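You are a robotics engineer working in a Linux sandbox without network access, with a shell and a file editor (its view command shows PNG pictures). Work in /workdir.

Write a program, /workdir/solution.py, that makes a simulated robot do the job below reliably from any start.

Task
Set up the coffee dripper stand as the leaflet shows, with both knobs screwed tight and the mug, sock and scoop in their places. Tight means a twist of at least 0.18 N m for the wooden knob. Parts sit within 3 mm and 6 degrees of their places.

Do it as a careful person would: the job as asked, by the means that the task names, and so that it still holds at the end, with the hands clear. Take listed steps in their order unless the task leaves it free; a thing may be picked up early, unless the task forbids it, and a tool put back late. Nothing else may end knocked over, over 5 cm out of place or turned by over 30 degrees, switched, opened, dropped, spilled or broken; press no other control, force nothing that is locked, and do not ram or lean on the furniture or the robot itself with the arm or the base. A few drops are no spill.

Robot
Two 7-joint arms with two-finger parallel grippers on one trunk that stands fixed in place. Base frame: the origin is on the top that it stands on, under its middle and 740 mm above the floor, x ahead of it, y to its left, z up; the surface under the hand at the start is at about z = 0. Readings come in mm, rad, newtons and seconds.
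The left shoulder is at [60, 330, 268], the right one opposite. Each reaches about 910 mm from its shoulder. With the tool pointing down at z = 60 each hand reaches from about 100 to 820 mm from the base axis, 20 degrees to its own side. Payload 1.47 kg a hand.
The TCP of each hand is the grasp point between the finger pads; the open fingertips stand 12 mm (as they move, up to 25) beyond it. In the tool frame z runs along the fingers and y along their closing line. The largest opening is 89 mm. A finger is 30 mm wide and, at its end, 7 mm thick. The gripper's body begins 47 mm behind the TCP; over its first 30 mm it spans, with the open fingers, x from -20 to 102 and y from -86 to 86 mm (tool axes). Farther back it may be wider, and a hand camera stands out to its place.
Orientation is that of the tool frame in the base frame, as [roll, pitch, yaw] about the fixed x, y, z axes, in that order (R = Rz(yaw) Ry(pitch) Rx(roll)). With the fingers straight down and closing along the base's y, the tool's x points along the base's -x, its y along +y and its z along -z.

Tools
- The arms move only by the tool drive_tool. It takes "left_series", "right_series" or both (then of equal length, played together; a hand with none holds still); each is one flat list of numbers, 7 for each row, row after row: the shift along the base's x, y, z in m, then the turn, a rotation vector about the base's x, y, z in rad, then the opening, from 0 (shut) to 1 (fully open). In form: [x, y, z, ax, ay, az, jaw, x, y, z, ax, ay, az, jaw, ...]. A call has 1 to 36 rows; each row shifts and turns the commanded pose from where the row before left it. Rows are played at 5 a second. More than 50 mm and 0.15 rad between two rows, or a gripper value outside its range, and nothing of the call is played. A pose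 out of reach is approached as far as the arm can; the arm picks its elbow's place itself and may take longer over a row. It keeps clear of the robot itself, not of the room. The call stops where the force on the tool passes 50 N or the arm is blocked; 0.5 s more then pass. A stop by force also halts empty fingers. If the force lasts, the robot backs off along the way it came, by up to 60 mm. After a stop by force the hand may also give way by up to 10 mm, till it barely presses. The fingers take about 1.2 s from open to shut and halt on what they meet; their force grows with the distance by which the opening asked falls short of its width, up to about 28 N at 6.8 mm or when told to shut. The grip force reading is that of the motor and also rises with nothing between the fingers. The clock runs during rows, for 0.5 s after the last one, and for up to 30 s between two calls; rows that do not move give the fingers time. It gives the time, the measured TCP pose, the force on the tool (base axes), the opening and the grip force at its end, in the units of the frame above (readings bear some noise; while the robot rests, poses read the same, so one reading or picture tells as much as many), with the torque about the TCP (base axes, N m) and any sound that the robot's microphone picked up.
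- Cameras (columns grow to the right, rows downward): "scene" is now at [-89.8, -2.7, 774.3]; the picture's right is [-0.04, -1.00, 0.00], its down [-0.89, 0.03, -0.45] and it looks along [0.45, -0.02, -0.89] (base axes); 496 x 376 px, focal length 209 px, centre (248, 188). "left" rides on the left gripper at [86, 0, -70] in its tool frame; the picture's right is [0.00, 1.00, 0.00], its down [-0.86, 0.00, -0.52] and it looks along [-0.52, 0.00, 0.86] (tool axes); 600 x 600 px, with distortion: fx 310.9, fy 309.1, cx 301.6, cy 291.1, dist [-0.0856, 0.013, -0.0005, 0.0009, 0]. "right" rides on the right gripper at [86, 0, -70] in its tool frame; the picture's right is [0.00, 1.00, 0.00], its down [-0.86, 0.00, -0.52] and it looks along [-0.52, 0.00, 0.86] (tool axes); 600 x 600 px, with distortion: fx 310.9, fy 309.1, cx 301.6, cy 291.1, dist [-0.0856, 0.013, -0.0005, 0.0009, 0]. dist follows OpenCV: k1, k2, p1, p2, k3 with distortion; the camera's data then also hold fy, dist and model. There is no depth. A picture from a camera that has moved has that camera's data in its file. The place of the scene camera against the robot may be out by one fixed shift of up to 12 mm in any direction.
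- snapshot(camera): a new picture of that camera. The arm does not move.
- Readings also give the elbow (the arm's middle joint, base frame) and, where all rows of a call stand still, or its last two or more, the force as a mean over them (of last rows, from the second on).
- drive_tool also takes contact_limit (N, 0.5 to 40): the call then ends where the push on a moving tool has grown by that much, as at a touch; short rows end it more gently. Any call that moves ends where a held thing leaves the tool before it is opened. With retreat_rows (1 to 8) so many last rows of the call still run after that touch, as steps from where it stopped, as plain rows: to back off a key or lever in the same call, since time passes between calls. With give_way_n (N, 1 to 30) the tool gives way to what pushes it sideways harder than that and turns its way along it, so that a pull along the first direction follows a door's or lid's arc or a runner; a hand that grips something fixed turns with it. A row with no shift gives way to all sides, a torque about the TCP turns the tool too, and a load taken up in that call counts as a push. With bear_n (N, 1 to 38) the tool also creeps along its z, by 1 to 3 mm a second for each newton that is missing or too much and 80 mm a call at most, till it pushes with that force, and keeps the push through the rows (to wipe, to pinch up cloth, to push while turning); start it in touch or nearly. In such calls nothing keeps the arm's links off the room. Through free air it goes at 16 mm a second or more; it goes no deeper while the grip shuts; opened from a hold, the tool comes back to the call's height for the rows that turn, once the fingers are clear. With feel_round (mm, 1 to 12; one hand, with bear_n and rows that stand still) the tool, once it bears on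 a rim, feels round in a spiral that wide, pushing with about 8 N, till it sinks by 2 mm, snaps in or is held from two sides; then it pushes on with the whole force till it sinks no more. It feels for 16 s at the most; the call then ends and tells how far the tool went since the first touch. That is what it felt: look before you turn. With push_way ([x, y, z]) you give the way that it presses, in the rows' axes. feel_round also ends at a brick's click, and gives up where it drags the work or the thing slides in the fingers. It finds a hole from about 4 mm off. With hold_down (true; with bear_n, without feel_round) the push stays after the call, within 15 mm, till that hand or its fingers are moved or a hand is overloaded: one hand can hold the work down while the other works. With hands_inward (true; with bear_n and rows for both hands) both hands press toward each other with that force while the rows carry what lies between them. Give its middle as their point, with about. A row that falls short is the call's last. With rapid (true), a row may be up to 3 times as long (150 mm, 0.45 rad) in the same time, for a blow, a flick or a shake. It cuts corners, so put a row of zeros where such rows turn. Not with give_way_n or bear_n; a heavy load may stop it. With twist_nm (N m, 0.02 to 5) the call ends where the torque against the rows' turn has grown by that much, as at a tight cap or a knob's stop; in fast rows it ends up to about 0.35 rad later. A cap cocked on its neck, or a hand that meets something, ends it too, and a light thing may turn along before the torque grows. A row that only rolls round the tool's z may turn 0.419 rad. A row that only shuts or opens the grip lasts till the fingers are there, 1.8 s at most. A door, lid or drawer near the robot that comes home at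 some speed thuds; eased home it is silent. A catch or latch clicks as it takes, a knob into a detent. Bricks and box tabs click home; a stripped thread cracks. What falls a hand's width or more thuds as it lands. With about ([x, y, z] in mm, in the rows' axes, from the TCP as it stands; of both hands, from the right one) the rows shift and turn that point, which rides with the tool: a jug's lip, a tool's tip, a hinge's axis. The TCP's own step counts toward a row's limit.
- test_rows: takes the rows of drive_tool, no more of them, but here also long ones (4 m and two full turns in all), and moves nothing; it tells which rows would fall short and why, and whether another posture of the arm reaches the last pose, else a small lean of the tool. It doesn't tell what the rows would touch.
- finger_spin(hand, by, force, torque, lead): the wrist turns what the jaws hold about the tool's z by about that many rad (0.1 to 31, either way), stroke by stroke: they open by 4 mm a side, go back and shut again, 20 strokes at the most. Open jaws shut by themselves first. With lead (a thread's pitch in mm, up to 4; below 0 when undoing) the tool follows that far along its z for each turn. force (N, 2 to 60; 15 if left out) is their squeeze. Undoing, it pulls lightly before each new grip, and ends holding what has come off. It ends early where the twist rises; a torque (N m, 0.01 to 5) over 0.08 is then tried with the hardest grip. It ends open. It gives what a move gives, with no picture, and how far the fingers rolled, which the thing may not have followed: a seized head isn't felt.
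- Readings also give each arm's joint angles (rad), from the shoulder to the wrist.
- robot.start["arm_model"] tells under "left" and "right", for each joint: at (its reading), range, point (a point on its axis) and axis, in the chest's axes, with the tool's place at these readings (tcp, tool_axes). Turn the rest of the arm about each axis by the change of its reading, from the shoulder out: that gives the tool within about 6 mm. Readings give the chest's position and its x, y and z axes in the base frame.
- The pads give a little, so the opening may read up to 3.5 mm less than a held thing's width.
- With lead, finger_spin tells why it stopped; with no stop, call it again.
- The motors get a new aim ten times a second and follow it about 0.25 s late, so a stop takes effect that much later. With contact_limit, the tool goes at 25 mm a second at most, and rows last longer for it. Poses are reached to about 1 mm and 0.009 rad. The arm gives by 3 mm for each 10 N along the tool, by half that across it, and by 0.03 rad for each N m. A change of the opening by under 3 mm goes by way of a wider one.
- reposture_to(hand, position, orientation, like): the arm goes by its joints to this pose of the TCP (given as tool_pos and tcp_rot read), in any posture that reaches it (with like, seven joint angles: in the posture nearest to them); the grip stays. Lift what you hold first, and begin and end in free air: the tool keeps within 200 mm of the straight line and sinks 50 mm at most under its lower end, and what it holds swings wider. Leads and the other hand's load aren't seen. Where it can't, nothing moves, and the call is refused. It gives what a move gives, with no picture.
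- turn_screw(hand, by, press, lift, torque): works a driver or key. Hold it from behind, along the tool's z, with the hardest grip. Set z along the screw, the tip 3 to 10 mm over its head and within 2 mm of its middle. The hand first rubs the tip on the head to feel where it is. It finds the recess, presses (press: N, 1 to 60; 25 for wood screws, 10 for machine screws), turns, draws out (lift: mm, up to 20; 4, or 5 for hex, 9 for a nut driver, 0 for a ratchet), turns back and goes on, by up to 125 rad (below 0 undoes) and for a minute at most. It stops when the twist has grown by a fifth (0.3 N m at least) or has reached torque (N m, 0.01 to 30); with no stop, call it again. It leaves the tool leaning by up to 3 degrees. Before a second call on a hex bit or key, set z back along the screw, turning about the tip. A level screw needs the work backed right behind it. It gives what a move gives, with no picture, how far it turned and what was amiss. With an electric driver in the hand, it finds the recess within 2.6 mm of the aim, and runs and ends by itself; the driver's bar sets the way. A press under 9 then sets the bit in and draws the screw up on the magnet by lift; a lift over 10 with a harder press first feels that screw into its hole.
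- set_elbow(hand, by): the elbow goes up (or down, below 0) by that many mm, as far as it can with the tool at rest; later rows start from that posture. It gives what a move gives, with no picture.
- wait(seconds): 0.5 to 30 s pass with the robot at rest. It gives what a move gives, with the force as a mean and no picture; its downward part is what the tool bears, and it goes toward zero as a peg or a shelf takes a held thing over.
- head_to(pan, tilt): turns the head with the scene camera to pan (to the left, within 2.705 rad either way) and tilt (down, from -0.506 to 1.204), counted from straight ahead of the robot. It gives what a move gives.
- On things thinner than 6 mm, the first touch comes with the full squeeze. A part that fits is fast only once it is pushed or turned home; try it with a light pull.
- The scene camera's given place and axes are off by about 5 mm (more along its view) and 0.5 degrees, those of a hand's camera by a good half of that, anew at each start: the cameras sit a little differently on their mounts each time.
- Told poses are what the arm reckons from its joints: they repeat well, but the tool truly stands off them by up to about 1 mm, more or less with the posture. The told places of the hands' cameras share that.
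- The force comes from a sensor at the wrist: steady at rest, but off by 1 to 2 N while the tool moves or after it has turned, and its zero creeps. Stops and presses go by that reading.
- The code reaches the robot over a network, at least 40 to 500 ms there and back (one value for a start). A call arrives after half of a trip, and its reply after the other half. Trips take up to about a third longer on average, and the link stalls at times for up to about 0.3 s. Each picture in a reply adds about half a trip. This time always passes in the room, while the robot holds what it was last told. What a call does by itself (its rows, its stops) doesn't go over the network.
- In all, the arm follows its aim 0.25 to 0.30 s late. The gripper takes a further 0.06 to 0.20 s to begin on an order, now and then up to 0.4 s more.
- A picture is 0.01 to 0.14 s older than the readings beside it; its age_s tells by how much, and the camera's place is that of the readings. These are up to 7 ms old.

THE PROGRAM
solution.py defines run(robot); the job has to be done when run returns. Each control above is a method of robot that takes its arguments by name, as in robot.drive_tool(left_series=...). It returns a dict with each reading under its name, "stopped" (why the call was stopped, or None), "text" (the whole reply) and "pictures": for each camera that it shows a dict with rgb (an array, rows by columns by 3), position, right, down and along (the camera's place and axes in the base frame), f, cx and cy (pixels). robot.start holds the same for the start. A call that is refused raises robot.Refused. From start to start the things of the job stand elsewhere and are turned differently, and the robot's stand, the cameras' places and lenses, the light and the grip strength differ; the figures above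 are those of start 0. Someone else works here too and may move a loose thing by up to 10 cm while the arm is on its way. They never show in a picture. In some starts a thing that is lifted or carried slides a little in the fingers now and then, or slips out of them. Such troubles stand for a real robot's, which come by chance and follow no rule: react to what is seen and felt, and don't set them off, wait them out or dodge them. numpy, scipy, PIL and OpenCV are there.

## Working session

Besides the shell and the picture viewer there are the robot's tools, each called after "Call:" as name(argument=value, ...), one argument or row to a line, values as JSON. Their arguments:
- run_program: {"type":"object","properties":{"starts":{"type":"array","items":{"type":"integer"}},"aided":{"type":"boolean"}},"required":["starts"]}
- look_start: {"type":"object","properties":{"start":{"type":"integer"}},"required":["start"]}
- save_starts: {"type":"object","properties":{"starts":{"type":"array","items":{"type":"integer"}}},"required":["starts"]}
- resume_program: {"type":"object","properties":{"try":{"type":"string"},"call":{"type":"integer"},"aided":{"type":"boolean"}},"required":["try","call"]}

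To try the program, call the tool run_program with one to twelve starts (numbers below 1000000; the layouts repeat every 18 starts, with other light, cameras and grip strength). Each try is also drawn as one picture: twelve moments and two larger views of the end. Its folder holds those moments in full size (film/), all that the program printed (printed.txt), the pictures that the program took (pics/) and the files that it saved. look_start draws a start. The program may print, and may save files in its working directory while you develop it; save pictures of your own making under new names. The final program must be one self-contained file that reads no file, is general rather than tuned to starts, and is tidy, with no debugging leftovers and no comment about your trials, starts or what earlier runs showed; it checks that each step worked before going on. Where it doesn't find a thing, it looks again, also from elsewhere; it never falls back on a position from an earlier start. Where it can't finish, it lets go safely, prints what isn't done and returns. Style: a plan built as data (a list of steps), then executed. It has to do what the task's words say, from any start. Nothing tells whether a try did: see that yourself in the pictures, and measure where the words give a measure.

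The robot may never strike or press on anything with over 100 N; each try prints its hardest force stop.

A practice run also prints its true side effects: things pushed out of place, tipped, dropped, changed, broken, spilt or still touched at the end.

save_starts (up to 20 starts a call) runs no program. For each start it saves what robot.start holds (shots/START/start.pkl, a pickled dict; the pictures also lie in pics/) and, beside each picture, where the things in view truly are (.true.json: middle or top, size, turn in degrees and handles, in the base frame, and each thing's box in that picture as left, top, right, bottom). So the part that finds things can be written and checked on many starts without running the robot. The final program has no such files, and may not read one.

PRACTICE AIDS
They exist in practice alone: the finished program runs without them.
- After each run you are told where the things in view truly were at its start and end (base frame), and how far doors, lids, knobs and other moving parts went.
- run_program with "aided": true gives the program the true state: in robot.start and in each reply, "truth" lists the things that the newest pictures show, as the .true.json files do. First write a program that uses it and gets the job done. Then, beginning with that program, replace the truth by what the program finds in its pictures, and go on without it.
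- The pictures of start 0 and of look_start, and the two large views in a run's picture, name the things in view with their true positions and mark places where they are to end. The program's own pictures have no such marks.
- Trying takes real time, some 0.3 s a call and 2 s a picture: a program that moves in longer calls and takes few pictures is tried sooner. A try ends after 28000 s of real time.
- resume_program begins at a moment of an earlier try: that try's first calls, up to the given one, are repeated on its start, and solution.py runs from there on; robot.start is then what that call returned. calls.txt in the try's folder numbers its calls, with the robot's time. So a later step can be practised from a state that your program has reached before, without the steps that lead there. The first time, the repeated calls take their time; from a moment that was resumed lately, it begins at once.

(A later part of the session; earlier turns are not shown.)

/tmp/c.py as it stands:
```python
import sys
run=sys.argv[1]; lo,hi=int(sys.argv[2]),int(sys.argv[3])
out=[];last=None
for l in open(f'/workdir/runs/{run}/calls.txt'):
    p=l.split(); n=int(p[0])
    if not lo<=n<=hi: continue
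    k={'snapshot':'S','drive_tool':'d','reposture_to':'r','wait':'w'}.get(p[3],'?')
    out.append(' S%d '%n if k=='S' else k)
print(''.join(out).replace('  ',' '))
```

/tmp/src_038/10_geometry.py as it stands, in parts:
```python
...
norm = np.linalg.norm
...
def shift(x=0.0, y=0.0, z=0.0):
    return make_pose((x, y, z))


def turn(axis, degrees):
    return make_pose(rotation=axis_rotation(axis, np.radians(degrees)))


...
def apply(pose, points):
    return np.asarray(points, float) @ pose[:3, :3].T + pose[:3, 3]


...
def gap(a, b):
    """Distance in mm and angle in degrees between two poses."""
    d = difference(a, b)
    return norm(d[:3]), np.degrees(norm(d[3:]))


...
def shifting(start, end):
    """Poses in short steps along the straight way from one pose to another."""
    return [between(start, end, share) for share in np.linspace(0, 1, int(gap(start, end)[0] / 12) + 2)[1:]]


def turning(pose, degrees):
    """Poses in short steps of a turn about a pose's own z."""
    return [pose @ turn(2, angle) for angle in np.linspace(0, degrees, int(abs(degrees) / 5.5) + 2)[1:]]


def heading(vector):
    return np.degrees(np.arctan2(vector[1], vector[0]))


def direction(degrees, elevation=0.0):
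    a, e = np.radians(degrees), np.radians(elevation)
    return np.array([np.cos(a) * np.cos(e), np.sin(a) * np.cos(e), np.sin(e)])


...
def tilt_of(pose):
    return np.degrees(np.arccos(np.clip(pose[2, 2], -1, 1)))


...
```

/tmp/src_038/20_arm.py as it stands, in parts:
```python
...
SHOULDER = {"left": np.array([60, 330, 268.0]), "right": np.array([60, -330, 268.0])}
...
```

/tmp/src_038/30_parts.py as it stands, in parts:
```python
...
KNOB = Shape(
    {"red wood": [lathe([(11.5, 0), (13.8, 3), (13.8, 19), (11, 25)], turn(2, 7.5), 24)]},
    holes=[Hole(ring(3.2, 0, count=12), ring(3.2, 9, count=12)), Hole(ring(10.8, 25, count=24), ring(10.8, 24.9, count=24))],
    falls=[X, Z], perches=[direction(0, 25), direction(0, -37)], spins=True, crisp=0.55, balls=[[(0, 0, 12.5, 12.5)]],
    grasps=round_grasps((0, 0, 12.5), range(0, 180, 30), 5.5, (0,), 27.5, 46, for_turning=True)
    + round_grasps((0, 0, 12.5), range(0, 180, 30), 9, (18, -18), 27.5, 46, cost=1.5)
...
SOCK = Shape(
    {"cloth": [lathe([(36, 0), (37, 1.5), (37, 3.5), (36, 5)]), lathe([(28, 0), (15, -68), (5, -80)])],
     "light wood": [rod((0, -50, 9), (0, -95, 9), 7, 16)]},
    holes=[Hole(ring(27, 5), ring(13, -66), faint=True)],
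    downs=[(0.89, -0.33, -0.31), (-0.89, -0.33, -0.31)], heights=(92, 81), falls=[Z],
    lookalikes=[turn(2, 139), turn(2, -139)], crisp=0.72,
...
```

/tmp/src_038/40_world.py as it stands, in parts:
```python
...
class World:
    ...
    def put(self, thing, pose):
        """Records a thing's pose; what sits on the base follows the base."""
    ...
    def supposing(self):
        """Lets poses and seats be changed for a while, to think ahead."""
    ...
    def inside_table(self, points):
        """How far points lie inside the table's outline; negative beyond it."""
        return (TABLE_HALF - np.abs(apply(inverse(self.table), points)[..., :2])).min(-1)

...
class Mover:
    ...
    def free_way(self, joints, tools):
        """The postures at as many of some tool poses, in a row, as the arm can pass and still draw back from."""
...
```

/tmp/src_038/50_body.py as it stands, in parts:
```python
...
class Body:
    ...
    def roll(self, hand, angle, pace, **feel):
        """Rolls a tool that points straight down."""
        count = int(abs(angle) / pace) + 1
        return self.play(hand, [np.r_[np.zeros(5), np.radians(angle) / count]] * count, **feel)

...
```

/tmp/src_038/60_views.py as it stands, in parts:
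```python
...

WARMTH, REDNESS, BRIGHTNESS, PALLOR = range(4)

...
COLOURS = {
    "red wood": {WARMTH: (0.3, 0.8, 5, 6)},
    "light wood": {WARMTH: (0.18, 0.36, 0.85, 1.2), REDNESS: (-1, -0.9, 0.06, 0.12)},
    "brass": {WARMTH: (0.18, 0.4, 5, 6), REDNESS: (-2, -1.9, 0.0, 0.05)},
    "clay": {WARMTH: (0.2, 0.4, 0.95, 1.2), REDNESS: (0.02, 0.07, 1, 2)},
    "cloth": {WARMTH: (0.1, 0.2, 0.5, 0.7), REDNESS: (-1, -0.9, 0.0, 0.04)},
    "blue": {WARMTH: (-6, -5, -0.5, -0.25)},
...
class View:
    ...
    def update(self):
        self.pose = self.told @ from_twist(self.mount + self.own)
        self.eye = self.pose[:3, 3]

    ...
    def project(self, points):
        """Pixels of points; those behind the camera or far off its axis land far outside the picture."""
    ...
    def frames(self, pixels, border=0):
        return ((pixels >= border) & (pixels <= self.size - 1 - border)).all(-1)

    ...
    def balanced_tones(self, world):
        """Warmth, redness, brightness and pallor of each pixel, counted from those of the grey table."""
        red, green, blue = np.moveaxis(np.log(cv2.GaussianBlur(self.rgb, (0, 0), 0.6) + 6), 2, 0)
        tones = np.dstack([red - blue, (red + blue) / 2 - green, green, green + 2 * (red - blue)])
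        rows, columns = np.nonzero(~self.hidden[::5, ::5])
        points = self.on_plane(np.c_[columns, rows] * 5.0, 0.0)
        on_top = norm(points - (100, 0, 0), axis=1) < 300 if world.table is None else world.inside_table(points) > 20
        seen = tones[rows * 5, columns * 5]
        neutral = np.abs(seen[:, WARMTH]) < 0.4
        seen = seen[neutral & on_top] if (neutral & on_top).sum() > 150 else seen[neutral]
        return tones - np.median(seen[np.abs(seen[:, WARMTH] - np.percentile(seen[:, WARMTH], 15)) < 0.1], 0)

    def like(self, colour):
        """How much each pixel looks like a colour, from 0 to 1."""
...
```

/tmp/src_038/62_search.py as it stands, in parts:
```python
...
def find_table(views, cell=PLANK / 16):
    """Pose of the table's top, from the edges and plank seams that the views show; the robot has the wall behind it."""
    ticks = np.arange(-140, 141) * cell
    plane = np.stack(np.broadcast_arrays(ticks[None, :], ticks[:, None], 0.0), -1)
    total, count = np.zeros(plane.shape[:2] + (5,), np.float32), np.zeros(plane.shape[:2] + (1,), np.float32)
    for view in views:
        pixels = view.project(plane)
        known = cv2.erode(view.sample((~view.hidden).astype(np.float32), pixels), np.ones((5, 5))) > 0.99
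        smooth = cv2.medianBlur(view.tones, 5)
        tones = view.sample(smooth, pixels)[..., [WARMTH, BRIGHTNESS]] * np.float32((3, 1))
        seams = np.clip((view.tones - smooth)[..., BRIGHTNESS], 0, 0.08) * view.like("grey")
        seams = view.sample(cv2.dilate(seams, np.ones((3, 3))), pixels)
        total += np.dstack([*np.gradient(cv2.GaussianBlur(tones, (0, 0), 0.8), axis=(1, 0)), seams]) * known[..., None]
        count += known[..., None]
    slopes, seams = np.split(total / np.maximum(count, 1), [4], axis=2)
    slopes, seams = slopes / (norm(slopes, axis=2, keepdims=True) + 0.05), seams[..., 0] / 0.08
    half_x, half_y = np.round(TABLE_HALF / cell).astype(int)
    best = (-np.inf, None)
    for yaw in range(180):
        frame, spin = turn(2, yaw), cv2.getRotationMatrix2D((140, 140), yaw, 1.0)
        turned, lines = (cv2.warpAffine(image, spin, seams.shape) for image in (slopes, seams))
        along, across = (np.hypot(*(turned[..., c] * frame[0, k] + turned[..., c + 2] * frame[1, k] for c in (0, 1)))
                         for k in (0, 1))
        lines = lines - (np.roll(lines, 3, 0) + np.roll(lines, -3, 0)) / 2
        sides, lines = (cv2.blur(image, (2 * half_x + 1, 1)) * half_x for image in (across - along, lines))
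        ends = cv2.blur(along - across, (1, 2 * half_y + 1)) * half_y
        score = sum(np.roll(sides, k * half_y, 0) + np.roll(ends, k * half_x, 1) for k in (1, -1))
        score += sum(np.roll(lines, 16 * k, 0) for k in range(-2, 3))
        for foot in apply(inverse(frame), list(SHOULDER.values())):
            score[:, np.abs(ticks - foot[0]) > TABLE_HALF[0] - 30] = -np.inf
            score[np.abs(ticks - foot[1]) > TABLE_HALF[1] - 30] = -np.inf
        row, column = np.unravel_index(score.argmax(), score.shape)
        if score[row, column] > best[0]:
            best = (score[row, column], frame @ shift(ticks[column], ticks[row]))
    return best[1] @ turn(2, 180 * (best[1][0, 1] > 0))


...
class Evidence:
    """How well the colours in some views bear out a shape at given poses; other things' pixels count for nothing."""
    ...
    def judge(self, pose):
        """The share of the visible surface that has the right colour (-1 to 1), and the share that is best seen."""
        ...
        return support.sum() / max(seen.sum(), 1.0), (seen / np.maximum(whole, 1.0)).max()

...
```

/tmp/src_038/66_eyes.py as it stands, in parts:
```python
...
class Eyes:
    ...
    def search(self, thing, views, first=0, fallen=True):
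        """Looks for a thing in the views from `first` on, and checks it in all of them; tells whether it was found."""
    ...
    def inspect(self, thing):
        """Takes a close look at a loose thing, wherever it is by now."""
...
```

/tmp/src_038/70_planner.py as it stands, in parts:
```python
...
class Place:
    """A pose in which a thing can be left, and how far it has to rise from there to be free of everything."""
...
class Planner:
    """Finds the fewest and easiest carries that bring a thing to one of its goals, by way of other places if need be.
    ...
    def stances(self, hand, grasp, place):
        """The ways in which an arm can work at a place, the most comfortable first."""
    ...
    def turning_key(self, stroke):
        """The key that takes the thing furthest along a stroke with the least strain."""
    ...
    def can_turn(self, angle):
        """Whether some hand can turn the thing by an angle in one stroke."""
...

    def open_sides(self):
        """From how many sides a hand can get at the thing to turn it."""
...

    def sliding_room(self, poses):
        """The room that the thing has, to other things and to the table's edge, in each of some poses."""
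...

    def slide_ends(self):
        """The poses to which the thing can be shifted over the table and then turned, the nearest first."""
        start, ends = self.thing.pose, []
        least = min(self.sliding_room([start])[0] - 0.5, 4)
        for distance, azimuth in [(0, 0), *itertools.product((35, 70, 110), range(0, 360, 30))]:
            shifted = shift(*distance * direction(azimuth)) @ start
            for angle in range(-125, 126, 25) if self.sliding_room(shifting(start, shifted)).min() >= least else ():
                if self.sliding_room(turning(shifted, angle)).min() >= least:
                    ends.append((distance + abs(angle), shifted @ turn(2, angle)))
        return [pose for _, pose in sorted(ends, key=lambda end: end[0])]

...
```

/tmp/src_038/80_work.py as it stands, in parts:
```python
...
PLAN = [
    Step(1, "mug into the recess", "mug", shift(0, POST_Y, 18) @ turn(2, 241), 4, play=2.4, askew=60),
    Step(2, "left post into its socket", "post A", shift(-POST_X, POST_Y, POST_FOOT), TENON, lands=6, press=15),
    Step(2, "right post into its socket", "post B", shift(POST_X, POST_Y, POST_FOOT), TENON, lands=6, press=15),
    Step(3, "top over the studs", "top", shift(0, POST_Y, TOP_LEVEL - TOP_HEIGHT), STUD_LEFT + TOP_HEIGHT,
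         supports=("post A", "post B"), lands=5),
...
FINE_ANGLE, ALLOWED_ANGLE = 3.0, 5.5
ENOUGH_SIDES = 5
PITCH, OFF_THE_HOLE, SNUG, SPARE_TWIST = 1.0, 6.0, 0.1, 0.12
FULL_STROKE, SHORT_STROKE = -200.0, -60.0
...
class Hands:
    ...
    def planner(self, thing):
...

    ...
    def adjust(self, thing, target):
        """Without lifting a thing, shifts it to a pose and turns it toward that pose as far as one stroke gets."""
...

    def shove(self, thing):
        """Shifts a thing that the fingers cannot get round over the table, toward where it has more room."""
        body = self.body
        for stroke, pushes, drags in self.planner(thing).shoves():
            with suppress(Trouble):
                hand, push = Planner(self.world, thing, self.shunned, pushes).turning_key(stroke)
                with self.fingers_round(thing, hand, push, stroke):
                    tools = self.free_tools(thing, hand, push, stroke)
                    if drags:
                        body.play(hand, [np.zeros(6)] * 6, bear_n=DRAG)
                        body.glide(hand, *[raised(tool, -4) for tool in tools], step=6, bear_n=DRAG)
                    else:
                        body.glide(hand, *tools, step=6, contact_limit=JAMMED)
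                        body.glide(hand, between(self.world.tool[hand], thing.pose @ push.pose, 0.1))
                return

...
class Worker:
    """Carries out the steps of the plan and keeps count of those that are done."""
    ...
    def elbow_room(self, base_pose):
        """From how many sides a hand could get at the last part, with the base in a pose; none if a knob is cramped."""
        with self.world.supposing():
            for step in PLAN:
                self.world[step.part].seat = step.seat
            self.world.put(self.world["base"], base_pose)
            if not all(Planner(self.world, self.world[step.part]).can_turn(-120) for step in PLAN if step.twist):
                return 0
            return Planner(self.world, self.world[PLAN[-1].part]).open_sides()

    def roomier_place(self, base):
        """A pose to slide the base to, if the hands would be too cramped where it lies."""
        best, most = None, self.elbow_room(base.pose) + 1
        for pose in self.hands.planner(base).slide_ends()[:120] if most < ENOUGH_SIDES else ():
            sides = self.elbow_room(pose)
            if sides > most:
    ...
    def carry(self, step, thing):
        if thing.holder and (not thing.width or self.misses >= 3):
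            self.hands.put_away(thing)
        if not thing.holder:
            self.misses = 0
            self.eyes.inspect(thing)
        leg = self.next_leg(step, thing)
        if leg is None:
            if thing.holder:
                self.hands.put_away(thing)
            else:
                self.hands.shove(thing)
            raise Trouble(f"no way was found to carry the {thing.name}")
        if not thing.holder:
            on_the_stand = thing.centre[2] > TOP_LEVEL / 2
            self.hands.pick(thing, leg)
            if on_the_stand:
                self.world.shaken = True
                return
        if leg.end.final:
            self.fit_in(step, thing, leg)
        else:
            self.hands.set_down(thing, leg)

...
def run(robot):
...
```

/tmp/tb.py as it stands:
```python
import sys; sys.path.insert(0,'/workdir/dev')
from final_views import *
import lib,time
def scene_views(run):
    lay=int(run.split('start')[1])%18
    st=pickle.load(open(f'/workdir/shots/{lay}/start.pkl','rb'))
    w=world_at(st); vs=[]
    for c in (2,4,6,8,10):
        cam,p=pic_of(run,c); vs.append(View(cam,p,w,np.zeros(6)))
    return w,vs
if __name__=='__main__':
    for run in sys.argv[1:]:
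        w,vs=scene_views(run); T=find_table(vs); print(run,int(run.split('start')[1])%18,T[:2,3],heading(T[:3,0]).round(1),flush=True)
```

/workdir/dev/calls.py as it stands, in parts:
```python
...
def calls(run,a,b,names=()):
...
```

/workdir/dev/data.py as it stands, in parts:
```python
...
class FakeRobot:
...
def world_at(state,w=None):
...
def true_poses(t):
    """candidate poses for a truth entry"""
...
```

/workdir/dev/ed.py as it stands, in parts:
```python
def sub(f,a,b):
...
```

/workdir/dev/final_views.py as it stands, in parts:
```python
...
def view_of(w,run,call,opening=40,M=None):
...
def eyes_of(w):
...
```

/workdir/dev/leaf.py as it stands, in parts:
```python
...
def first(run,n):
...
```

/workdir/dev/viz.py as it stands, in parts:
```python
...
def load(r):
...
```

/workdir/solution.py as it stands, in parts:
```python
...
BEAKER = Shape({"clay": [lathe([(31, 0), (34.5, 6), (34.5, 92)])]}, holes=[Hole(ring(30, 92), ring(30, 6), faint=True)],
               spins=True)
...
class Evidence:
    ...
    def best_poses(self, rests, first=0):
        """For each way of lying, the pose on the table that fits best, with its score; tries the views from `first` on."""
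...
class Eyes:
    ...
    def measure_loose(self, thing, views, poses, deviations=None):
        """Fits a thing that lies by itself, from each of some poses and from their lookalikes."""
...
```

```bash
cd /workdir; export OMP_NUM_THREADS=1 OPENBLAS_NUM_THREADS=1; cat > /tmp/e8.py <<'E'
import sys
sys.path.insert(0,'/workdir/dev')
from ed import *
# table
sub('62_search.py','''    """Pose of the table's top, from the edges and plank seams that the views show; the robot has the wall behind it."""''',
'''    """Pose of the table's top, from its edges, its plank seams and the bluer floor; the robot has the wall behind it."""''')
sub('62_search.py',"np.zeros(plane.shape[:2] + (5,), np.float32)","np.zeros(plane.shape[:2] + (6,), np.float32)")
sub('62_search.py','''        total += np.dstack([*np.gradient(cv2.GaussianBlur(tones, (0, 0), 0.8), axis=(1, 0)), seams]) * known[..., None]
''','''        slopes = np.gradient(cv2.GaussianBlur(tones, (0, 0), 0.8), axis=(1, 0))
        total += np.dstack([*slopes, seams, tones[..., 0]]) * known[..., None]
''')
sub('62_search.py','''    slopes, seams = np.split(total / np.maximum(count, 1), [4], axis=2)
    slopes, seams = slopes / (norm(slopes, axis=2, keepdims=True) + 0.05), seams[..., 0] / 0.08
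''','''    slopes, seams, warmth = np.split(total / np.maximum(count, 1), [4, 5], axis=2)
    slopes, seams = slopes / (norm(slopes, axis=2, keepdims=True) + 0.05), seams[..., 0] / 0.08
    floor = np.clip(-warmth[..., 0] / 0.3, 0, 1)
''')
sub('62_search.py','''        turned, lines = (cv2.warpAffine(image, spin, seams.shape) for image in (slopes, seams))
''','''        turned, lines, bluish = (cv2.warpAffine(image, spin, seams.shape) for image in (slopes, seams, floor))
''')
sub('62_search.py','''        score += sum(np.roll(lines, 16 * k, 0) for k in range(-2, 3))
''','''        score += sum(np.roll(lines, 16 * k, 0) for k in range(-2, 3))
        score -= 120 * cv2.blur(bluish, (2 * half_x + 1, 2 * half_y + 1))
''')
# cloth
sub('60_views.py',"WARMTH, REDNESS, BRIGHTNESS, PALLOR = range(4)","WARMTH, REDNESS, BRIGHTNESS, PALLOR, CREAM = range(5)")
sub('60_views.py','''"cloth": {WARMTH: (0.1, 0.2, 0.5, 0.7), REDNESS: (-1, -0.9, 0.0, 0.04)},''','''"cloth": {WARMTH: (0.0, 0.06, 0.5, 0.7), CREAM: (0.1, 0.2, 5, 6), REDNESS: (-1, -0.9, 0.0, 0.04)},''')
sub('60_views.py','''"""Warmth, redness, brightness and pallor of each pixel, counted from those of the grey table."""''','''"""The tones of each pixel, counted from those of the grey table; cream is a warmth that bright light adds to."""''')
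sub('60_views.py','''        return tones - np.median(seen[np.abs(seen[:, WARMTH] - np.percentile(seen[:, WARMTH], 15)) < 0.1], 0)
''','''        tones -= np.median(seen[np.abs(seen[:, WARMTH] - np.percentile(seen[:, WARMTH], 15)) < 0.1], 0)
        return np.dstack([tones, tones[..., WARMTH] + 0.12 * np.maximum(tones[..., BRIGHTNESS], 0)])
''')
sub('62_search.py',"smooth = cv2.medianBlur(view.tones, 5)","smooth = cv2.medianBlur(view.tones[..., :PALLOR].copy(), 5)")
sub('62_search.py',"np.clip((view.tones - smooth)[..., BRIGHTNESS], 0, 0.08)","np.clip(view.tones[..., BRIGHTNESS] - smooth[..., BRIGHTNESS], 0, 0.08)")
# base margin
sub('80_work.py','''        """From how many sides a hand could get at the last part, with the base in a pose; none if a knob is cramped."""
        with self.world.supposing():
            for step in PLAN:
                self.world[step.part].seat = step.seat
            self.world.put(self.world["base"], base_pose)
            if not all(Planner(self.world, self.world[step.part]).can_turn(-120) for step in PLAN if step.twist):
                return 0
            return Planner(self.world, self.world[PLAN[-1].part]).open_sides()
''','''        """From how many sides a hand could get at the last part, with the base in a pose; none if a knob is cramped.

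        The knobs must also be within reach once the base has crept a little toward the nearer shoulder.
        """
        nearer = min((shoulder - base_pose[:3, 3] for shoulder in SHOULDER.values()), key=norm)
        with self.world.supposing():
            for step in PLAN:
                self.world[step.part].seat = step.seat
            for pose in (shift(*CREEP * direction(heading(nearer))) @ base_pose, base_pose):
                self.world.put(self.world["base"], pose)
                if not all(Planner(self.world, self.world[step.part]).can_turn(-120) for step in PLAN if step.twist):
                    return 0
            return Planner(self.world, self.world[PLAN[-1].part]).open_sides()
''')
sub('80_work.py',"ENOUGH_SIDES = 5\n","ENOUGH_SIDES, CREEP, FROM_THE_EDGE = 5, 18.0, 130.0\n")
# knob away from the edge
sub('80_work.py','''    def shove(self, thing):
''','''    def draw_in(self, thing):
        """Slides a thing away from the table's edge, where it might roll off if it fell; tells if that was tried."""
        def safety(pose):
            return min(self.world.inside_table(pose[:3, 3]), FROM_THE_EDGE)

        if safety(thing.pose) > FROM_THE_EDGE - 30 or tilt_of(thing.pose) > 10:
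            return False
        target = max([thing.pose, *self.planner(thing).slide_ends(angles=[0], least=20)], key=safety)
        if safety(target) < safety(thing.pose) + 25:
            return False
        with suppress(Trouble):
            self.adjust(thing, target)
        return True

    def shove(self, thing):
''')
sub('70_planner.py','''    def slide_ends(self):
        """The poses to which the thing can be shifted over the table and then turned, the nearest first."""
        start, ends = self.thing.pose, []
        least = min(self.sliding_room([start])[0] - 0.5, 4)
''','''    def slide_ends(self, angles=range(-125, 126, 25), least=4):
        """The poses to which the thing can be shifted over the table and turned, with some room left; the nearest first."""
        start, ends = self.thing.pose, []
        least = min(self.sliding_room([start])[0] - 0.5, least)
''')
sub('70_planner.py',"for angle in range(-125, 126, 25) if self.sliding_room","for angle in angles if self.sliding_room")
sub('80_work.py','''            self.misses = 0
            self.eyes.inspect(thing)
''','''            self.misses = 0
            self.eyes.inspect(thing)
            if thing.shape is KNOB and self.hands.draw_in(thing):
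                self.eyes.inspect(thing)
''')
E
python3 /tmp/e8.py; python3 build.py lib; sed -n 60,130p src/64_fit.py
cat > /tmp/te.py <<'E'
import sys; sys.path.insert(0,'/workdir/dev'); sys.path.insert(0,'/tmp')
from tb import *
from multiprocessing import Pool
def job(run):
    w,vs=scene_views(run); w.table=T=find_table(vs); lay=int(run.split('start')[1])%18
    snaps=[int(l.split()[0]) for l in open(f'/workdir/runs/{run}/calls.txt') if 'snapshot' in l][5:12]
    views=[view_of(w,run,c,88) for c in snaps]; e=eyes_of(w)
    names={'dripper base':'base','clay beaker':'beaker'}
    for t in TRUTH[lay]:
        s=NAMES.get(t['name'])
        if s is None or s is SOCK: continue
        free=[x for x in w.things if x.shape is s and x.pose is None]
        if free: free[0].pose=true_poses(t)[0]
    ok=e.search(w['sock'],views,0,False); ts=[t for t in TRUTH[lay] if 'sock' in t['name']][0]
    err=min(gap(w['sock'].pose,p) for p in true_poses(ts)) if ok else None
    sh=Evidence(w,views,w['sock']).judge(w['sock'].pose) if ok else None
    return f"{run} {lay:2d} table {apply(turn(2,-heading(T[:3,0])),T[:3,3])[:2].round()} {heading(T[:3,0]):.0f} sock {ok} {np.round(err,1) if ok else ''} {np.round(sh,2) if ok else ''}"
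if __name__=='__main__':
    runs=['039_start1023','039_start1046']+[f.split('/')[-1] for f in sorted(glob.glob('/workdir/runs/03[89]_start1*')) if f[-4:] not in('1023','1046')]
    with Pool(2) as p:
        for r in p.imap(job,runs): print(r,flush=True)
E
time timeout 200 python3 /tmp/te.py
```

```text
    shape, pose = thing.shape, view.pose_of(thing)
    eye = apply(inverse(pose), view.eye)
    shown = np.flatnonzero((shape.edge_faces @ np.r_[eye, 1]).prod(1) < 0)
    starts, ends = np.swapaxes(shape.edge_ends[shown], 0, 1)
    middles = (starts + ends) / 2 - eye
    counts = norm(np.cross(ends - starts, middles), axis=1) / (middles ** 2).sum(1) * view.focal[0] / 2.5
    marks = np.arange(0.5, counts.sum(), max(1.0, counts.sum() / 500))
    which = np.searchsorted(np.cumsum(counts), marks)
    edge, along = shown[which], (ends - starts)[which]
    points = starts[which] + along * ((np.cumsum(counts)[which] - marks) / counts[which])[:, None]
    outward = unit(np.cross(along, points - eye))
    outward *= (np.sign((outward * shape.edge_away[edge]).sum(1)) * norm(points - eye, axis=1) / view.focal[0])[:, None]
    hit = shape.first_hit(eye, points + outward - eye)
    keep = np.where(shape.edge_is_rim[edge], hit > 1 - 1.5 / norm(points - eye, axis=1), np.isinf(hit))
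    keep &= view.frames(view.project(apply(pose, points)), 6)
    for hole in shape.holes:
        keep &= shape.edge_is_rim[edge] | ~hole.contains(points)
    for side in (2.5, -2.5):
        keep[keep] = ~sight_blocked(world, view, thing, apply(pose, (points + side * outward)[keep]))
    return points[keep], outward[keep], shape.edge_colours[edge][keep]


def edge_offsets(view, pixels, normals, colours, reach):
    """How far outward along each normal the picture shows the edge of that colour, and how clearly (0 to 1)."""
    offsets = np.arange(-reach - 4, reach + 4.1, 0.5)
    lines = pixels[:, None] + offsets[:, None] * normals[:, None]
    sideways = normals[:, None, ::-1] * (1, -1)
    rgb = sum(view.sample(view.rgb, lines + k * sideways) for k in (-1, 0, 1)) / 3
    like = np.zeros(lines.shape[:2])
    for colour in set(colours):
        like[colours == colour] = view.sample(view.like(colour), lines[colours == colour])
    slope = ndimage.gaussian_filter1d(rgb, 1.5, axis=1, order=1)
    slope = norm(slope - 0.6 * slope.mean(2, keepdims=True), axis=2)
    contrast = slope / (ndimage.uniform_filter1d(rgb.mean(2), 7, axis=1) + 20)
    like = ndimage.uniform_filter1d(like, 4, axis=1)
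    middle, before, after = slope[:, 8:-8], slope[:, 7:-9], slope[:, 9:-7]
    clarity = (contrast / (contrast + 0.025))[:, 8:-8] * (0.25 + 0.75 * like[:, 4:-12]) * (1 - 0.4 * like[:, 13:-3])
    clarity *= (middle >= before) & (middle > after)
    best = np.arange(len(pixels)), (clarity * (1 - 0.35 * (offsets[8:-8] / reach) ** 2)).argmax(1)
    bend = np.minimum(before[best] + after[best] - 2 * middle[best], -1e-6)
    return offsets[8:-8][best[1]] + 0.25 * np.clip((before[best] - after[best]) / bend, -1, 1), clarity[best]


def edge_equations(world, view, thing, reach):
    """Misses in pixels, their clarity, and how they change with a twist of the thing and with one of the camera."""
    local, outward, colours = outline(world, view, thing)
    if len(local) < 5:
        return None
    pose = view.pose_of(thing)
    points = apply(pose, local)
    pixels = view.project(points)
    jacobian = np.stack([view.project(points + 0.1 * axis) - pixels for axis in (X, Y, Z)], 2) * 10
    outward = outward @ pose[:3, :3].T
    along = np.einsum("nij,nj->ni", jacobian, np.cross(outward, points - view.eye))
    normals = unit(along[:, ::-1] * (1, -1))
    normals *= np.sign(np.einsum("ni,nij,nj->n", normals, jacobian, outward))[:, None]
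    misses, clarity = edge_offsets(view, pixels, normals, colours, reach)
    gain = np.einsum("ni,nij->nj", normals, jacobian)
    by_thing = np.c_[gain @ pose[:3, :3], np.cross(local - thing.pivot, gain @ pose[:3, :3])]
    by_camera = -np.c_[gain @ view.pose[:3, :3], np.cross(points - view.eye, gain) @ view.pose[:3, :3]]
    return misses, clarity, by_thing, by_camera


def fit(world, views, spreads, reaches=WIDE_SEARCH, calibrate=False):
    """Moves things, and a little the cameras, until their outlines lie on the edges in the views.

    spreads maps each thing, the base first, to how far its pose may be off. Gives each thing's support.
    """
    cameras = sorted({view.camera for view in views}) if calibrate else []
    slots = {key: np.arange(6) + 6 * index for index, key in enumerate([*spreads, *views, *cameras])}
    state, prior = np.zeros(6 * len(slots)), np.zeros((6 * len(slots),) * 2)
039_start1023 15 table [-78. -55.] 135 sock True [3.4 1.3] [0.95 1.  ]
039_start1046  2 table [367. -55.] 44 sock True [3.9 6.2] [0.74 1.  ]
038_start1014  6 table [312. -55.] 44 sock True [2.4 2.5] [0.92 0.84]
038_start1015  7 table [328. -55.] 45 sock False  
038_start1016  8 table [266.  -8.] 45 sock True [3.3 1. ] [0.94 1.  ]
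038_start1017  9 table [328. -55.] 45 sock True [2.  0.7] [0.5 1. ]
038_start1018 10 table [328. -55.] 44 sock True [4.7 1.3] [0.81 1.  ]
038_start1019 11 table [320. -62.] 45 sock True [4.7 0.7] [0.95 1.  ]
038_start1020 12 table [ 172. -109.] 90 sock True [0.1 1.7] [0.62 1.  ]
038_start1021 13 table [328. -55.] 45 sock True [2.5 2. ] [0.39 0.94]
038_start1022 14 table [ 16. -62.] 135 sock True [5.1 1. ] [0.48 1.  ]
038_start1024 16 table [320. -62.] 45 sock False  
039_start1025 17 table [320. -55.] 45 sock True [4.6 1.2] [0.96 0.93]
039_start1026  0 table [328. -47.] 45 sock True [4.7 1.1] [0.95 1.  ]
039_start1027  1 table [328. -55.] 45 sock False  
039_start1028  2 table [328. -55.] 45 sock True [1.8 3.7] [0.7 1. ]
039_start1029  3 table [328. -62.] 45 sock True [2.8 1.7] [0.96 1.  ]
039_start1030  4 table [320. -62.] 45 sock True [10.6 10.6] [0.96 0.99]
039_start1031  5 table [266.  -8.] 45 sock True [2.  1.6] [0.84 1.  ]
039_start1037 11 table [320. -62.] 45 sock True [3.7 1.1] [0.94 1.  ]
039_start1040 14 table [ 16. -62.] 135 sock True [5.3 1. ] [0.74 1.  ]
real	3m20.011s
user	0m0.723s
sys	0m0.072s
```

```bash
cd /workdir; export OMP_NUM_THREADS=1 OPENBLAS_NUM_THREADS=1; cat > /tmp/tf.py <<'E'
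import sys; sys.path.insert(0,'/workdir/dev'); sys.path.insert(0,'/tmp')
from tb import *
for run,T in (('038_start1015',(328,-55)),('038_start1024',(320,-62)),('039_start1027',(328,-55))):
    lay=int(run.split('start')[1])%18
    w=world_at(pickle.load(open(f'/workdir/shots/{lay}/start.pkl','rb'))); w.table=turn(2,45)@shift(*T)
    snaps=[int(l.split()[0]) for l in open(f'/workdir/runs/{run}/calls.txt') if 'snapshot' in l][5:16]
    for t in TRUTH[lay]:
        s=NAMES.get(t['name'])
        if s is None or s is SOCK: continue
        free=[x for x in w.things if x.shape is s and x.pose is None]
        if free: free[0].pose=true_poses(t)[0]
    ts=[t for t in TRUTH[lay] if 'sock' in t['name']][0]; P=true_poses(ts)[0]
    for name,rule in (('new',COLOURS['cloth']),('old',{WARMTH:(0.1,0.2,0.5,0.7),REDNESS:(-1,-0.9,0.0,0.04)})):
        keep=COLOURS['cloth']; COLOURS['cloth']=rule
        views=[view_of(w,run,c,88) for c in snaps]; w['sock'].pose=None
        r=[]
        for n in (7,11):
            ok=eyes_of(w).search(w['sock'],views[:n],0,False); r.append((ok,np.round(gap(w['sock'].pose,P),1) if ok else None,np.round(Evidence(w,views[:n],w['sock']).judge(P),2))); w['sock'].pose=None
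        print(run,name,r,flush=True); COLOURS['cloth']=keep
E
cat > /tmp/tg.py <<'E'
import sys; sys.path.insert(0,'/workdir/dev'); sys.path.insert(0,'/tmp')
from tb import *
import time
TAB={l:(45,328,-55) for l in range(18)}; TAB.update({5:(45,266,-8),8:(45,266,-8),12:(90,172,-109),14:(135,16,-62),15:(135,-78,-58)})
def worker(lay):
    st=pickle.load(open(f'/workdir/shots/{lay}/start.pkl','rb')); k=Worker(FakeRobot(st)); w=k.world
    w.table=turn(2,TAB[lay][0])@shift(*TAB[lay][1:])
    for t in TRUTH[lay]:
        s=NAMES.get(t['name']); free=[x for x in w.things if x.shape is s and x.pose is None]
        if free: free[0].pose=true_poses(t)[0]
    return k,w
for lay in [14,11,13,10,15,12,9,3,6]:
    k,w=worker(lay); t=time.time(); base=w['base']
    room=k.elbow_room(base.pose); tgt=k.roomier_place(base) if lay in (14,15,12) else None
    out=[f'{lay} room {room}', None if tgt is None else (tgt[:2,3].round(),heading(tgt[:3,0]).round(),k.elbow_room(tgt))]
    def adj(thing,target):
        stroke=shifting(thing.pose,target)+turning(target,0)
        try:
            hand,grasp=k.hands.planner(thing).turning_key(stroke); P=k.hands.planner(thing)
            st=next(P.stances(hand,grasp,Place(thing.pose,lift=25))); n=len(P.free_way(hand,grasp,st,stroke))
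            out.append(('->',w.inside_table(target[:3,3]).round(),hand,n,len(stroke)))
        except Trouble as e: out.append(str(e))
    k.hands.adjust=adj
    for n in ('knob A','knob B'):
        if w[n].pose is not None: out.append(w.inside_table(w[n].pose[:3,3]).round()); k.hands.draw_in(w[n])
    print(*out,'%.0fs'%(time.time()-t),flush=True)
E
(timeout 100 python3 /tmp/tf.py & timeout 100 python3 /tmp/tg.py; wait) 2>&1 | sed 's/np.float64//g'
```

```text
14 room 0 (array([256., 206.]), (119.0), 7) 342.0 293.0 9s
11 room 4 None 30.0 ('->', (137.0), 'left', 11, 11) 69.0 ('->', (136.0), 'left', 7, 7) 2s
13 room 7 None 42.0 ('->', (91.0), 'left', 7, 7) 110.0 2s
10 room 7 None 104.0 46.0 no hand can get at the knob B to turn it 2s
15 room 6 None 67.0 ('->', (135.0), 'right', 7, 7) 4s
12 room 7 None 154.0 78.0 ('->', (139.0), 'left', 7, 7) 4s
9 room 5 None 242.0 71.0 ('->', (138.0), 'right', 7, 7) 3s
3 room 5 None 118.0 153.0 1s
6 room 7 None 370.0 101.0 1s
038_start1015 new [(np.False_, None, array([0.73, 1.  ])), (np.False_, None, array([0.27, 1.  ]))]
038_start1015 old [(np.False_, None, array([0.73, 1.  ])), (np.False_, None, array([0.22, 1.  ]))]
```

```bash
cd /workdir; export OMP_NUM_THREADS=1 OPENBLAS_NUM_THREADS=1; for r in 038_start1015 038_start1024 039_start1027 038_start1021 038_start1017 039_start1028; do echo $r $(python3 /tmp/c.py $r 12 75); done; cat > /tmp/th.py <<'E'
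import sys; sys.path.insert(0,'/workdir/dev'); sys.path.insert(0,'/tmp')
from tb import *
ims=[]
for run,T in (('038_start1015',(328,-55)),('038_start1024',(320,-62)),('039_start1027',(328,-55))):
    lay=int(run.split('start')[1])%18
    w=world_at(pickle.load(open(f'/workdir/shots/{lay}/start.pkl','rb'))); w.table=turn(2,45)@shift(*T)
    snaps=[int(l.split()[0]) for l in open(f'/workdir/runs/{run}/calls.txt') if 'snapshot' in l][5:16]
    ts=[t for t in TRUTH[lay] if 'sock' in t['name']][0]; P=true_poses(ts)[0]; row=[]; out=[]
    for c in snaps:
        v=view_of(w,run,c,88); px=v.project(P[None,:3,3])[0]
        if v.frames(px[None],50).all() and len(row)<6:
            x,y=px.astype(int); a=v.rgb[y-50:y+50,x-50:x+50].astype(np.uint8)[...,::-1]; b=np.uint8(255*v.like('cloth')[y-50:y+50,x-50:x+50])
            row.append(cv2.resize(np.vstack([a,np.dstack([b]*3)]),None,fx=2,fy=2)); out.append((c,np.round(Evidence(w,[v],w['sock']).judge(P),2).tolist()))
    print(run,out)
    ims.append(np.hstack(row+[np.zeros((400,200,3),np.uint8)]*(6-len(row))))
cv2.imwrite('/workdir/pics/t.png',np.vstack(ims))
E
python3 /tmp/th.py; grep -n "^SOCK = " -A14 src/30_parts.py | tail -9; grep -n "dot_colours\|self.dots" src/30_parts.py
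```

```text
038_start1015 S12 d S14 r S16 r S18 r S20 r S22 rrrr S27 r S29 r S31 r S33 rrrrrrr S41 rr S44 drrrrrrr S53 ddddd S59 ddddr S65 r S67 rd S70 ddd S74 d
038_start1024 S12 d S14 rrr S18 r S20 r S22 r S24 r S26 r S28 r S30 r S32 r S34 r S36 r S38 drr S42 dd S45 ddrrr S51 r S53 rr S56 ddddd S62 S63 ddr S67 r S69 r S71 r S73 r S75
039_start1027 S12 d S14 rrr S18 r S20 r S22 r S24 rr S27 rrr S31 rr S34 rr S37 rr S40 r S42 rr S45 drr S49 dd S52 ddddr S58 r S60 rrd S64 dd S67 ddrr S72 rr S75
038_start1021 S12 d S14 rrr S18 r S20 r S22 r S24 r S26 rr S29 r S31 rrr S35 rr S38 rr S41 r S43 drrrr S49 dd S52 ddrrr S58 rrr S62 rr S65 dddd S70 S71 ddr S75
038_start1017 S12 d S14 rrr S18 r S20 r S22 r S24 r S26 rr S29 r S31 rrrr S36 r S38 rr S41 r S43 drrr S48 ddd S52 ddrr S57 rrr S61 rr S64 ddd S68 S69 ddr S73 r S75
039_start1028 S12 d S14 rrr S18 r S20 r S22 r S24 r S26 r S28 r S30 rr S33 r S35 rrr S39 drr S43 dd S46 ddddr S52 r S54 r S56 rr S59 drrr S64 dd S67 ddrr S72 r S74 r
038_start1015 [(18, [0.95, 1.0]), (27, [0.5, 1.0]), (31, [0.0, 0.0]), (41, [-0.8, 0.7])]
038_start1024 [(20, [0.75, 1.0]), (28, [-0.16, 0.7]), (30, [-0.29, 0.15]), (34, [0.56, 0.08])]
039_start1027 [(20, [0.93, 1.0]), (27, [0.9, 0.05]), (34, [0.25, 0.96])]
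188-    balls=[np.c_[ring(33, 3, count=12), np.full(12, 5)], ball_row((0, -45, 9), (0, -88, 9), 4, 7),
189-           [(0, 0, -12, 26), (0, 0, -35, 21), (0, 0, -55, 17), (0, 0, -68, 12)]],
190-    grasps=[grasp for roll in (0, 20, -20, 40, -40, 55, -55, 70, -70, 85, -85, 180) for grasp in pinches(
191-        (0, -71, 9), apply(turn(1, roll), -Z), apply(turn(1, roll), X), 8, (0, 20, -20, 40, -40), 14, 34,
192-        cost=abs(roll) / 200, for_turning=True)]
193-    + [grasp for side in (-45, -20, 5, 175, 200, 225) for grasp in pinches(
194-        (0, 0, -44), direction(side), direction(side + 90), 12, (0, 18, -18, 36, -36), 44, 66, slide=0, cost=3)])
195-
196-BOWL = shift(z=94) @ turn(0, -90)
51:        self.dots, self.normals, self.dot_colours, self.dot_area = self.sprinkle(700)
```

View /workdir/pics/t.png

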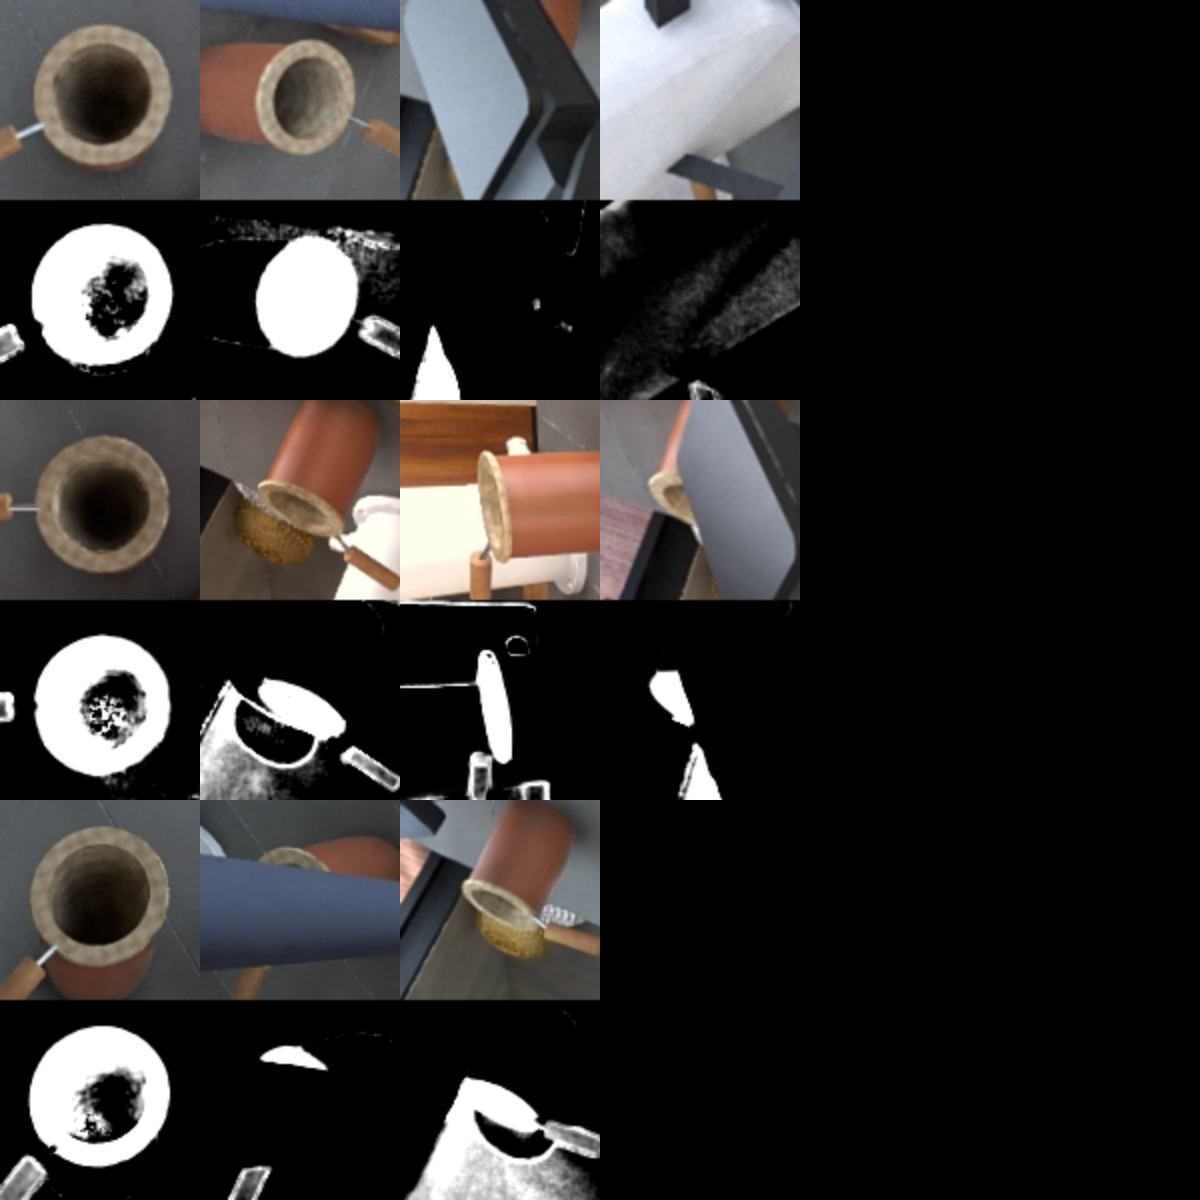

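```bash
cd /workdir; export OMP_NUM_THREADS=1 OPENBLAS_NUM_THREADS=1; grep -n "self.things" src/40_world.py | head -3; grep -n "^KIT\|^THINGS\|\"beaker\"" src/*.py | cut -c1-220; cat > /tmp/tf.py <<'E'
import sys; sys.path.insert(0,'/workdir/dev'); sys.path.insert(0,'/tmp')
from tb import *
from multiprocessing import Pool
def job(a):
    run,T,name=a
    if name=='old': COLOURS['cloth']={WARMTH:(0.1,0.2,0.5,0.7),REDNESS:(-1,-0.9,0.0,0.04)}
    lay=int(run.split('start')[1])%18
    w=world_at(pickle.load(open(f'/workdir/shots/{lay}/start.pkl','rb'))); w.table=turn(2,45)@shift(*T)
    snaps=[int(l.split()[0]) for l in open(f'/workdir/runs/{run}/calls.txt') if 'snapshot' in l][5:11]
    for t in TRUTH[lay]:
        s=NAMES.get(t['name'])
        if s is None or s in(SOCK,BEAKER): continue
        free=[x for x in w.things if x.shape is s and x.pose is None]
        if free: free[0].pose=true_poses(t)[0]
    P=true_poses([t for t in TRUTH[lay] if 'sock' in t['name']][0])[0]
    views=[view_of(w,run,c,88) for c in snaps]; e=eyes_of(w)
    ev=Evidence(w,views,w['sock']); found=ev.best_poses(SOCK.starts,0)
    info=[(round(s),np.round(gap(p,P)).tolist(),round(float(ev.judge(p)[0]),2)) for s,p in found[:3]]
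    sup=None
    w.put(w['sock'],found[0][1]); sup=e.measure_loose(w['sock'],views,[p for s,p in found if s>0.6*found[0][0]])
    return run,name,info,sup,np.round(gap(w['sock'].pose,P),1)
if __name__=='__main__':
    with Pool(2,maxtasksperchild=1) as p:
        for r in p.imap(job,[(r,T,n) for r,T in (('038_start1015',(328,-55)),('038_start1024',(320,-62)),('039_start1027',(328,-55))) for n in('new','old')]): print(r,flush=True)
E
timeout 90 python3 /tmp/tf.py | sed 's/np.float64//g'; python3 build.py final; python3 -c "import solution"; awk 'length>128' solution.py | wc -l
```

```text
22:        self.things = [Thing(name, shape) for name, shape in (
30:        return next(thing for thing in self.things if thing.name == name)
33:        return [thing for thing in self.things if thing.pose is not None]
src/40_world.py:24:            ("beaker", BEAKER), ("sock", SOCK), ("block", BLOCK), ("scoop", SCOOP), ("knob A", KNOB),
('038_start1015', 'new', [(2556, [3.0, 1.0], 0.99), (2397, [12.0, 1.0], 0.99), (1716, [61.0, 73.0], 0.65)], Support(share=(0.975609756097561), count=np.int64(123)), array([4.1, 1. ]))
('038_start1015', 'old', [(2551, [3.0, 1.0], 0.99), (2391, [11.0, 1.0], 0.99), (1680, [65.0, 73.0], 0.64)], Support(share=(0.975609756097561), count=np.int64(123)), array([4.1, 1. ]))
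('038_start1024', 'new', [(2566, [12.0, 3.0], 0.88), (2533, [3.0, 0.0], 0.98), (1538, [62.0, 73.0], 0.5)], Support(share=(0.9917355371900827), count=np.int64(121)), array([2.6, 2.9]))
('038_start1024', 'old', [(2642, [13.0, 2.0], 0.85), (2533, [8.0, 4.0], 0.83), (1525, [62.0, 73.0], 0.49)], Support(share=(0.9917355371900827), count=np.int64(121)), array([2.6, 2.9]))
('039_start1027', 'new', [(3097, [2.0, 0.0], 0.98), (2432, [61.0, 73.0], 0.75), (2263, [13.0, 43.0], 0.73)], Support(share=(1.0), count=np.int64(119)), array([3.6, 0.5]))
('039_start1027', 'old', [(3039, [2.0, 0.0], 0.96), (2415, [61.0, 73.0], 0.74), (2238, [13.0, 30.0], 0.72)], Support(share=(1.0), count=np.int64(119)), array([3.6, 0.5]))
0
```

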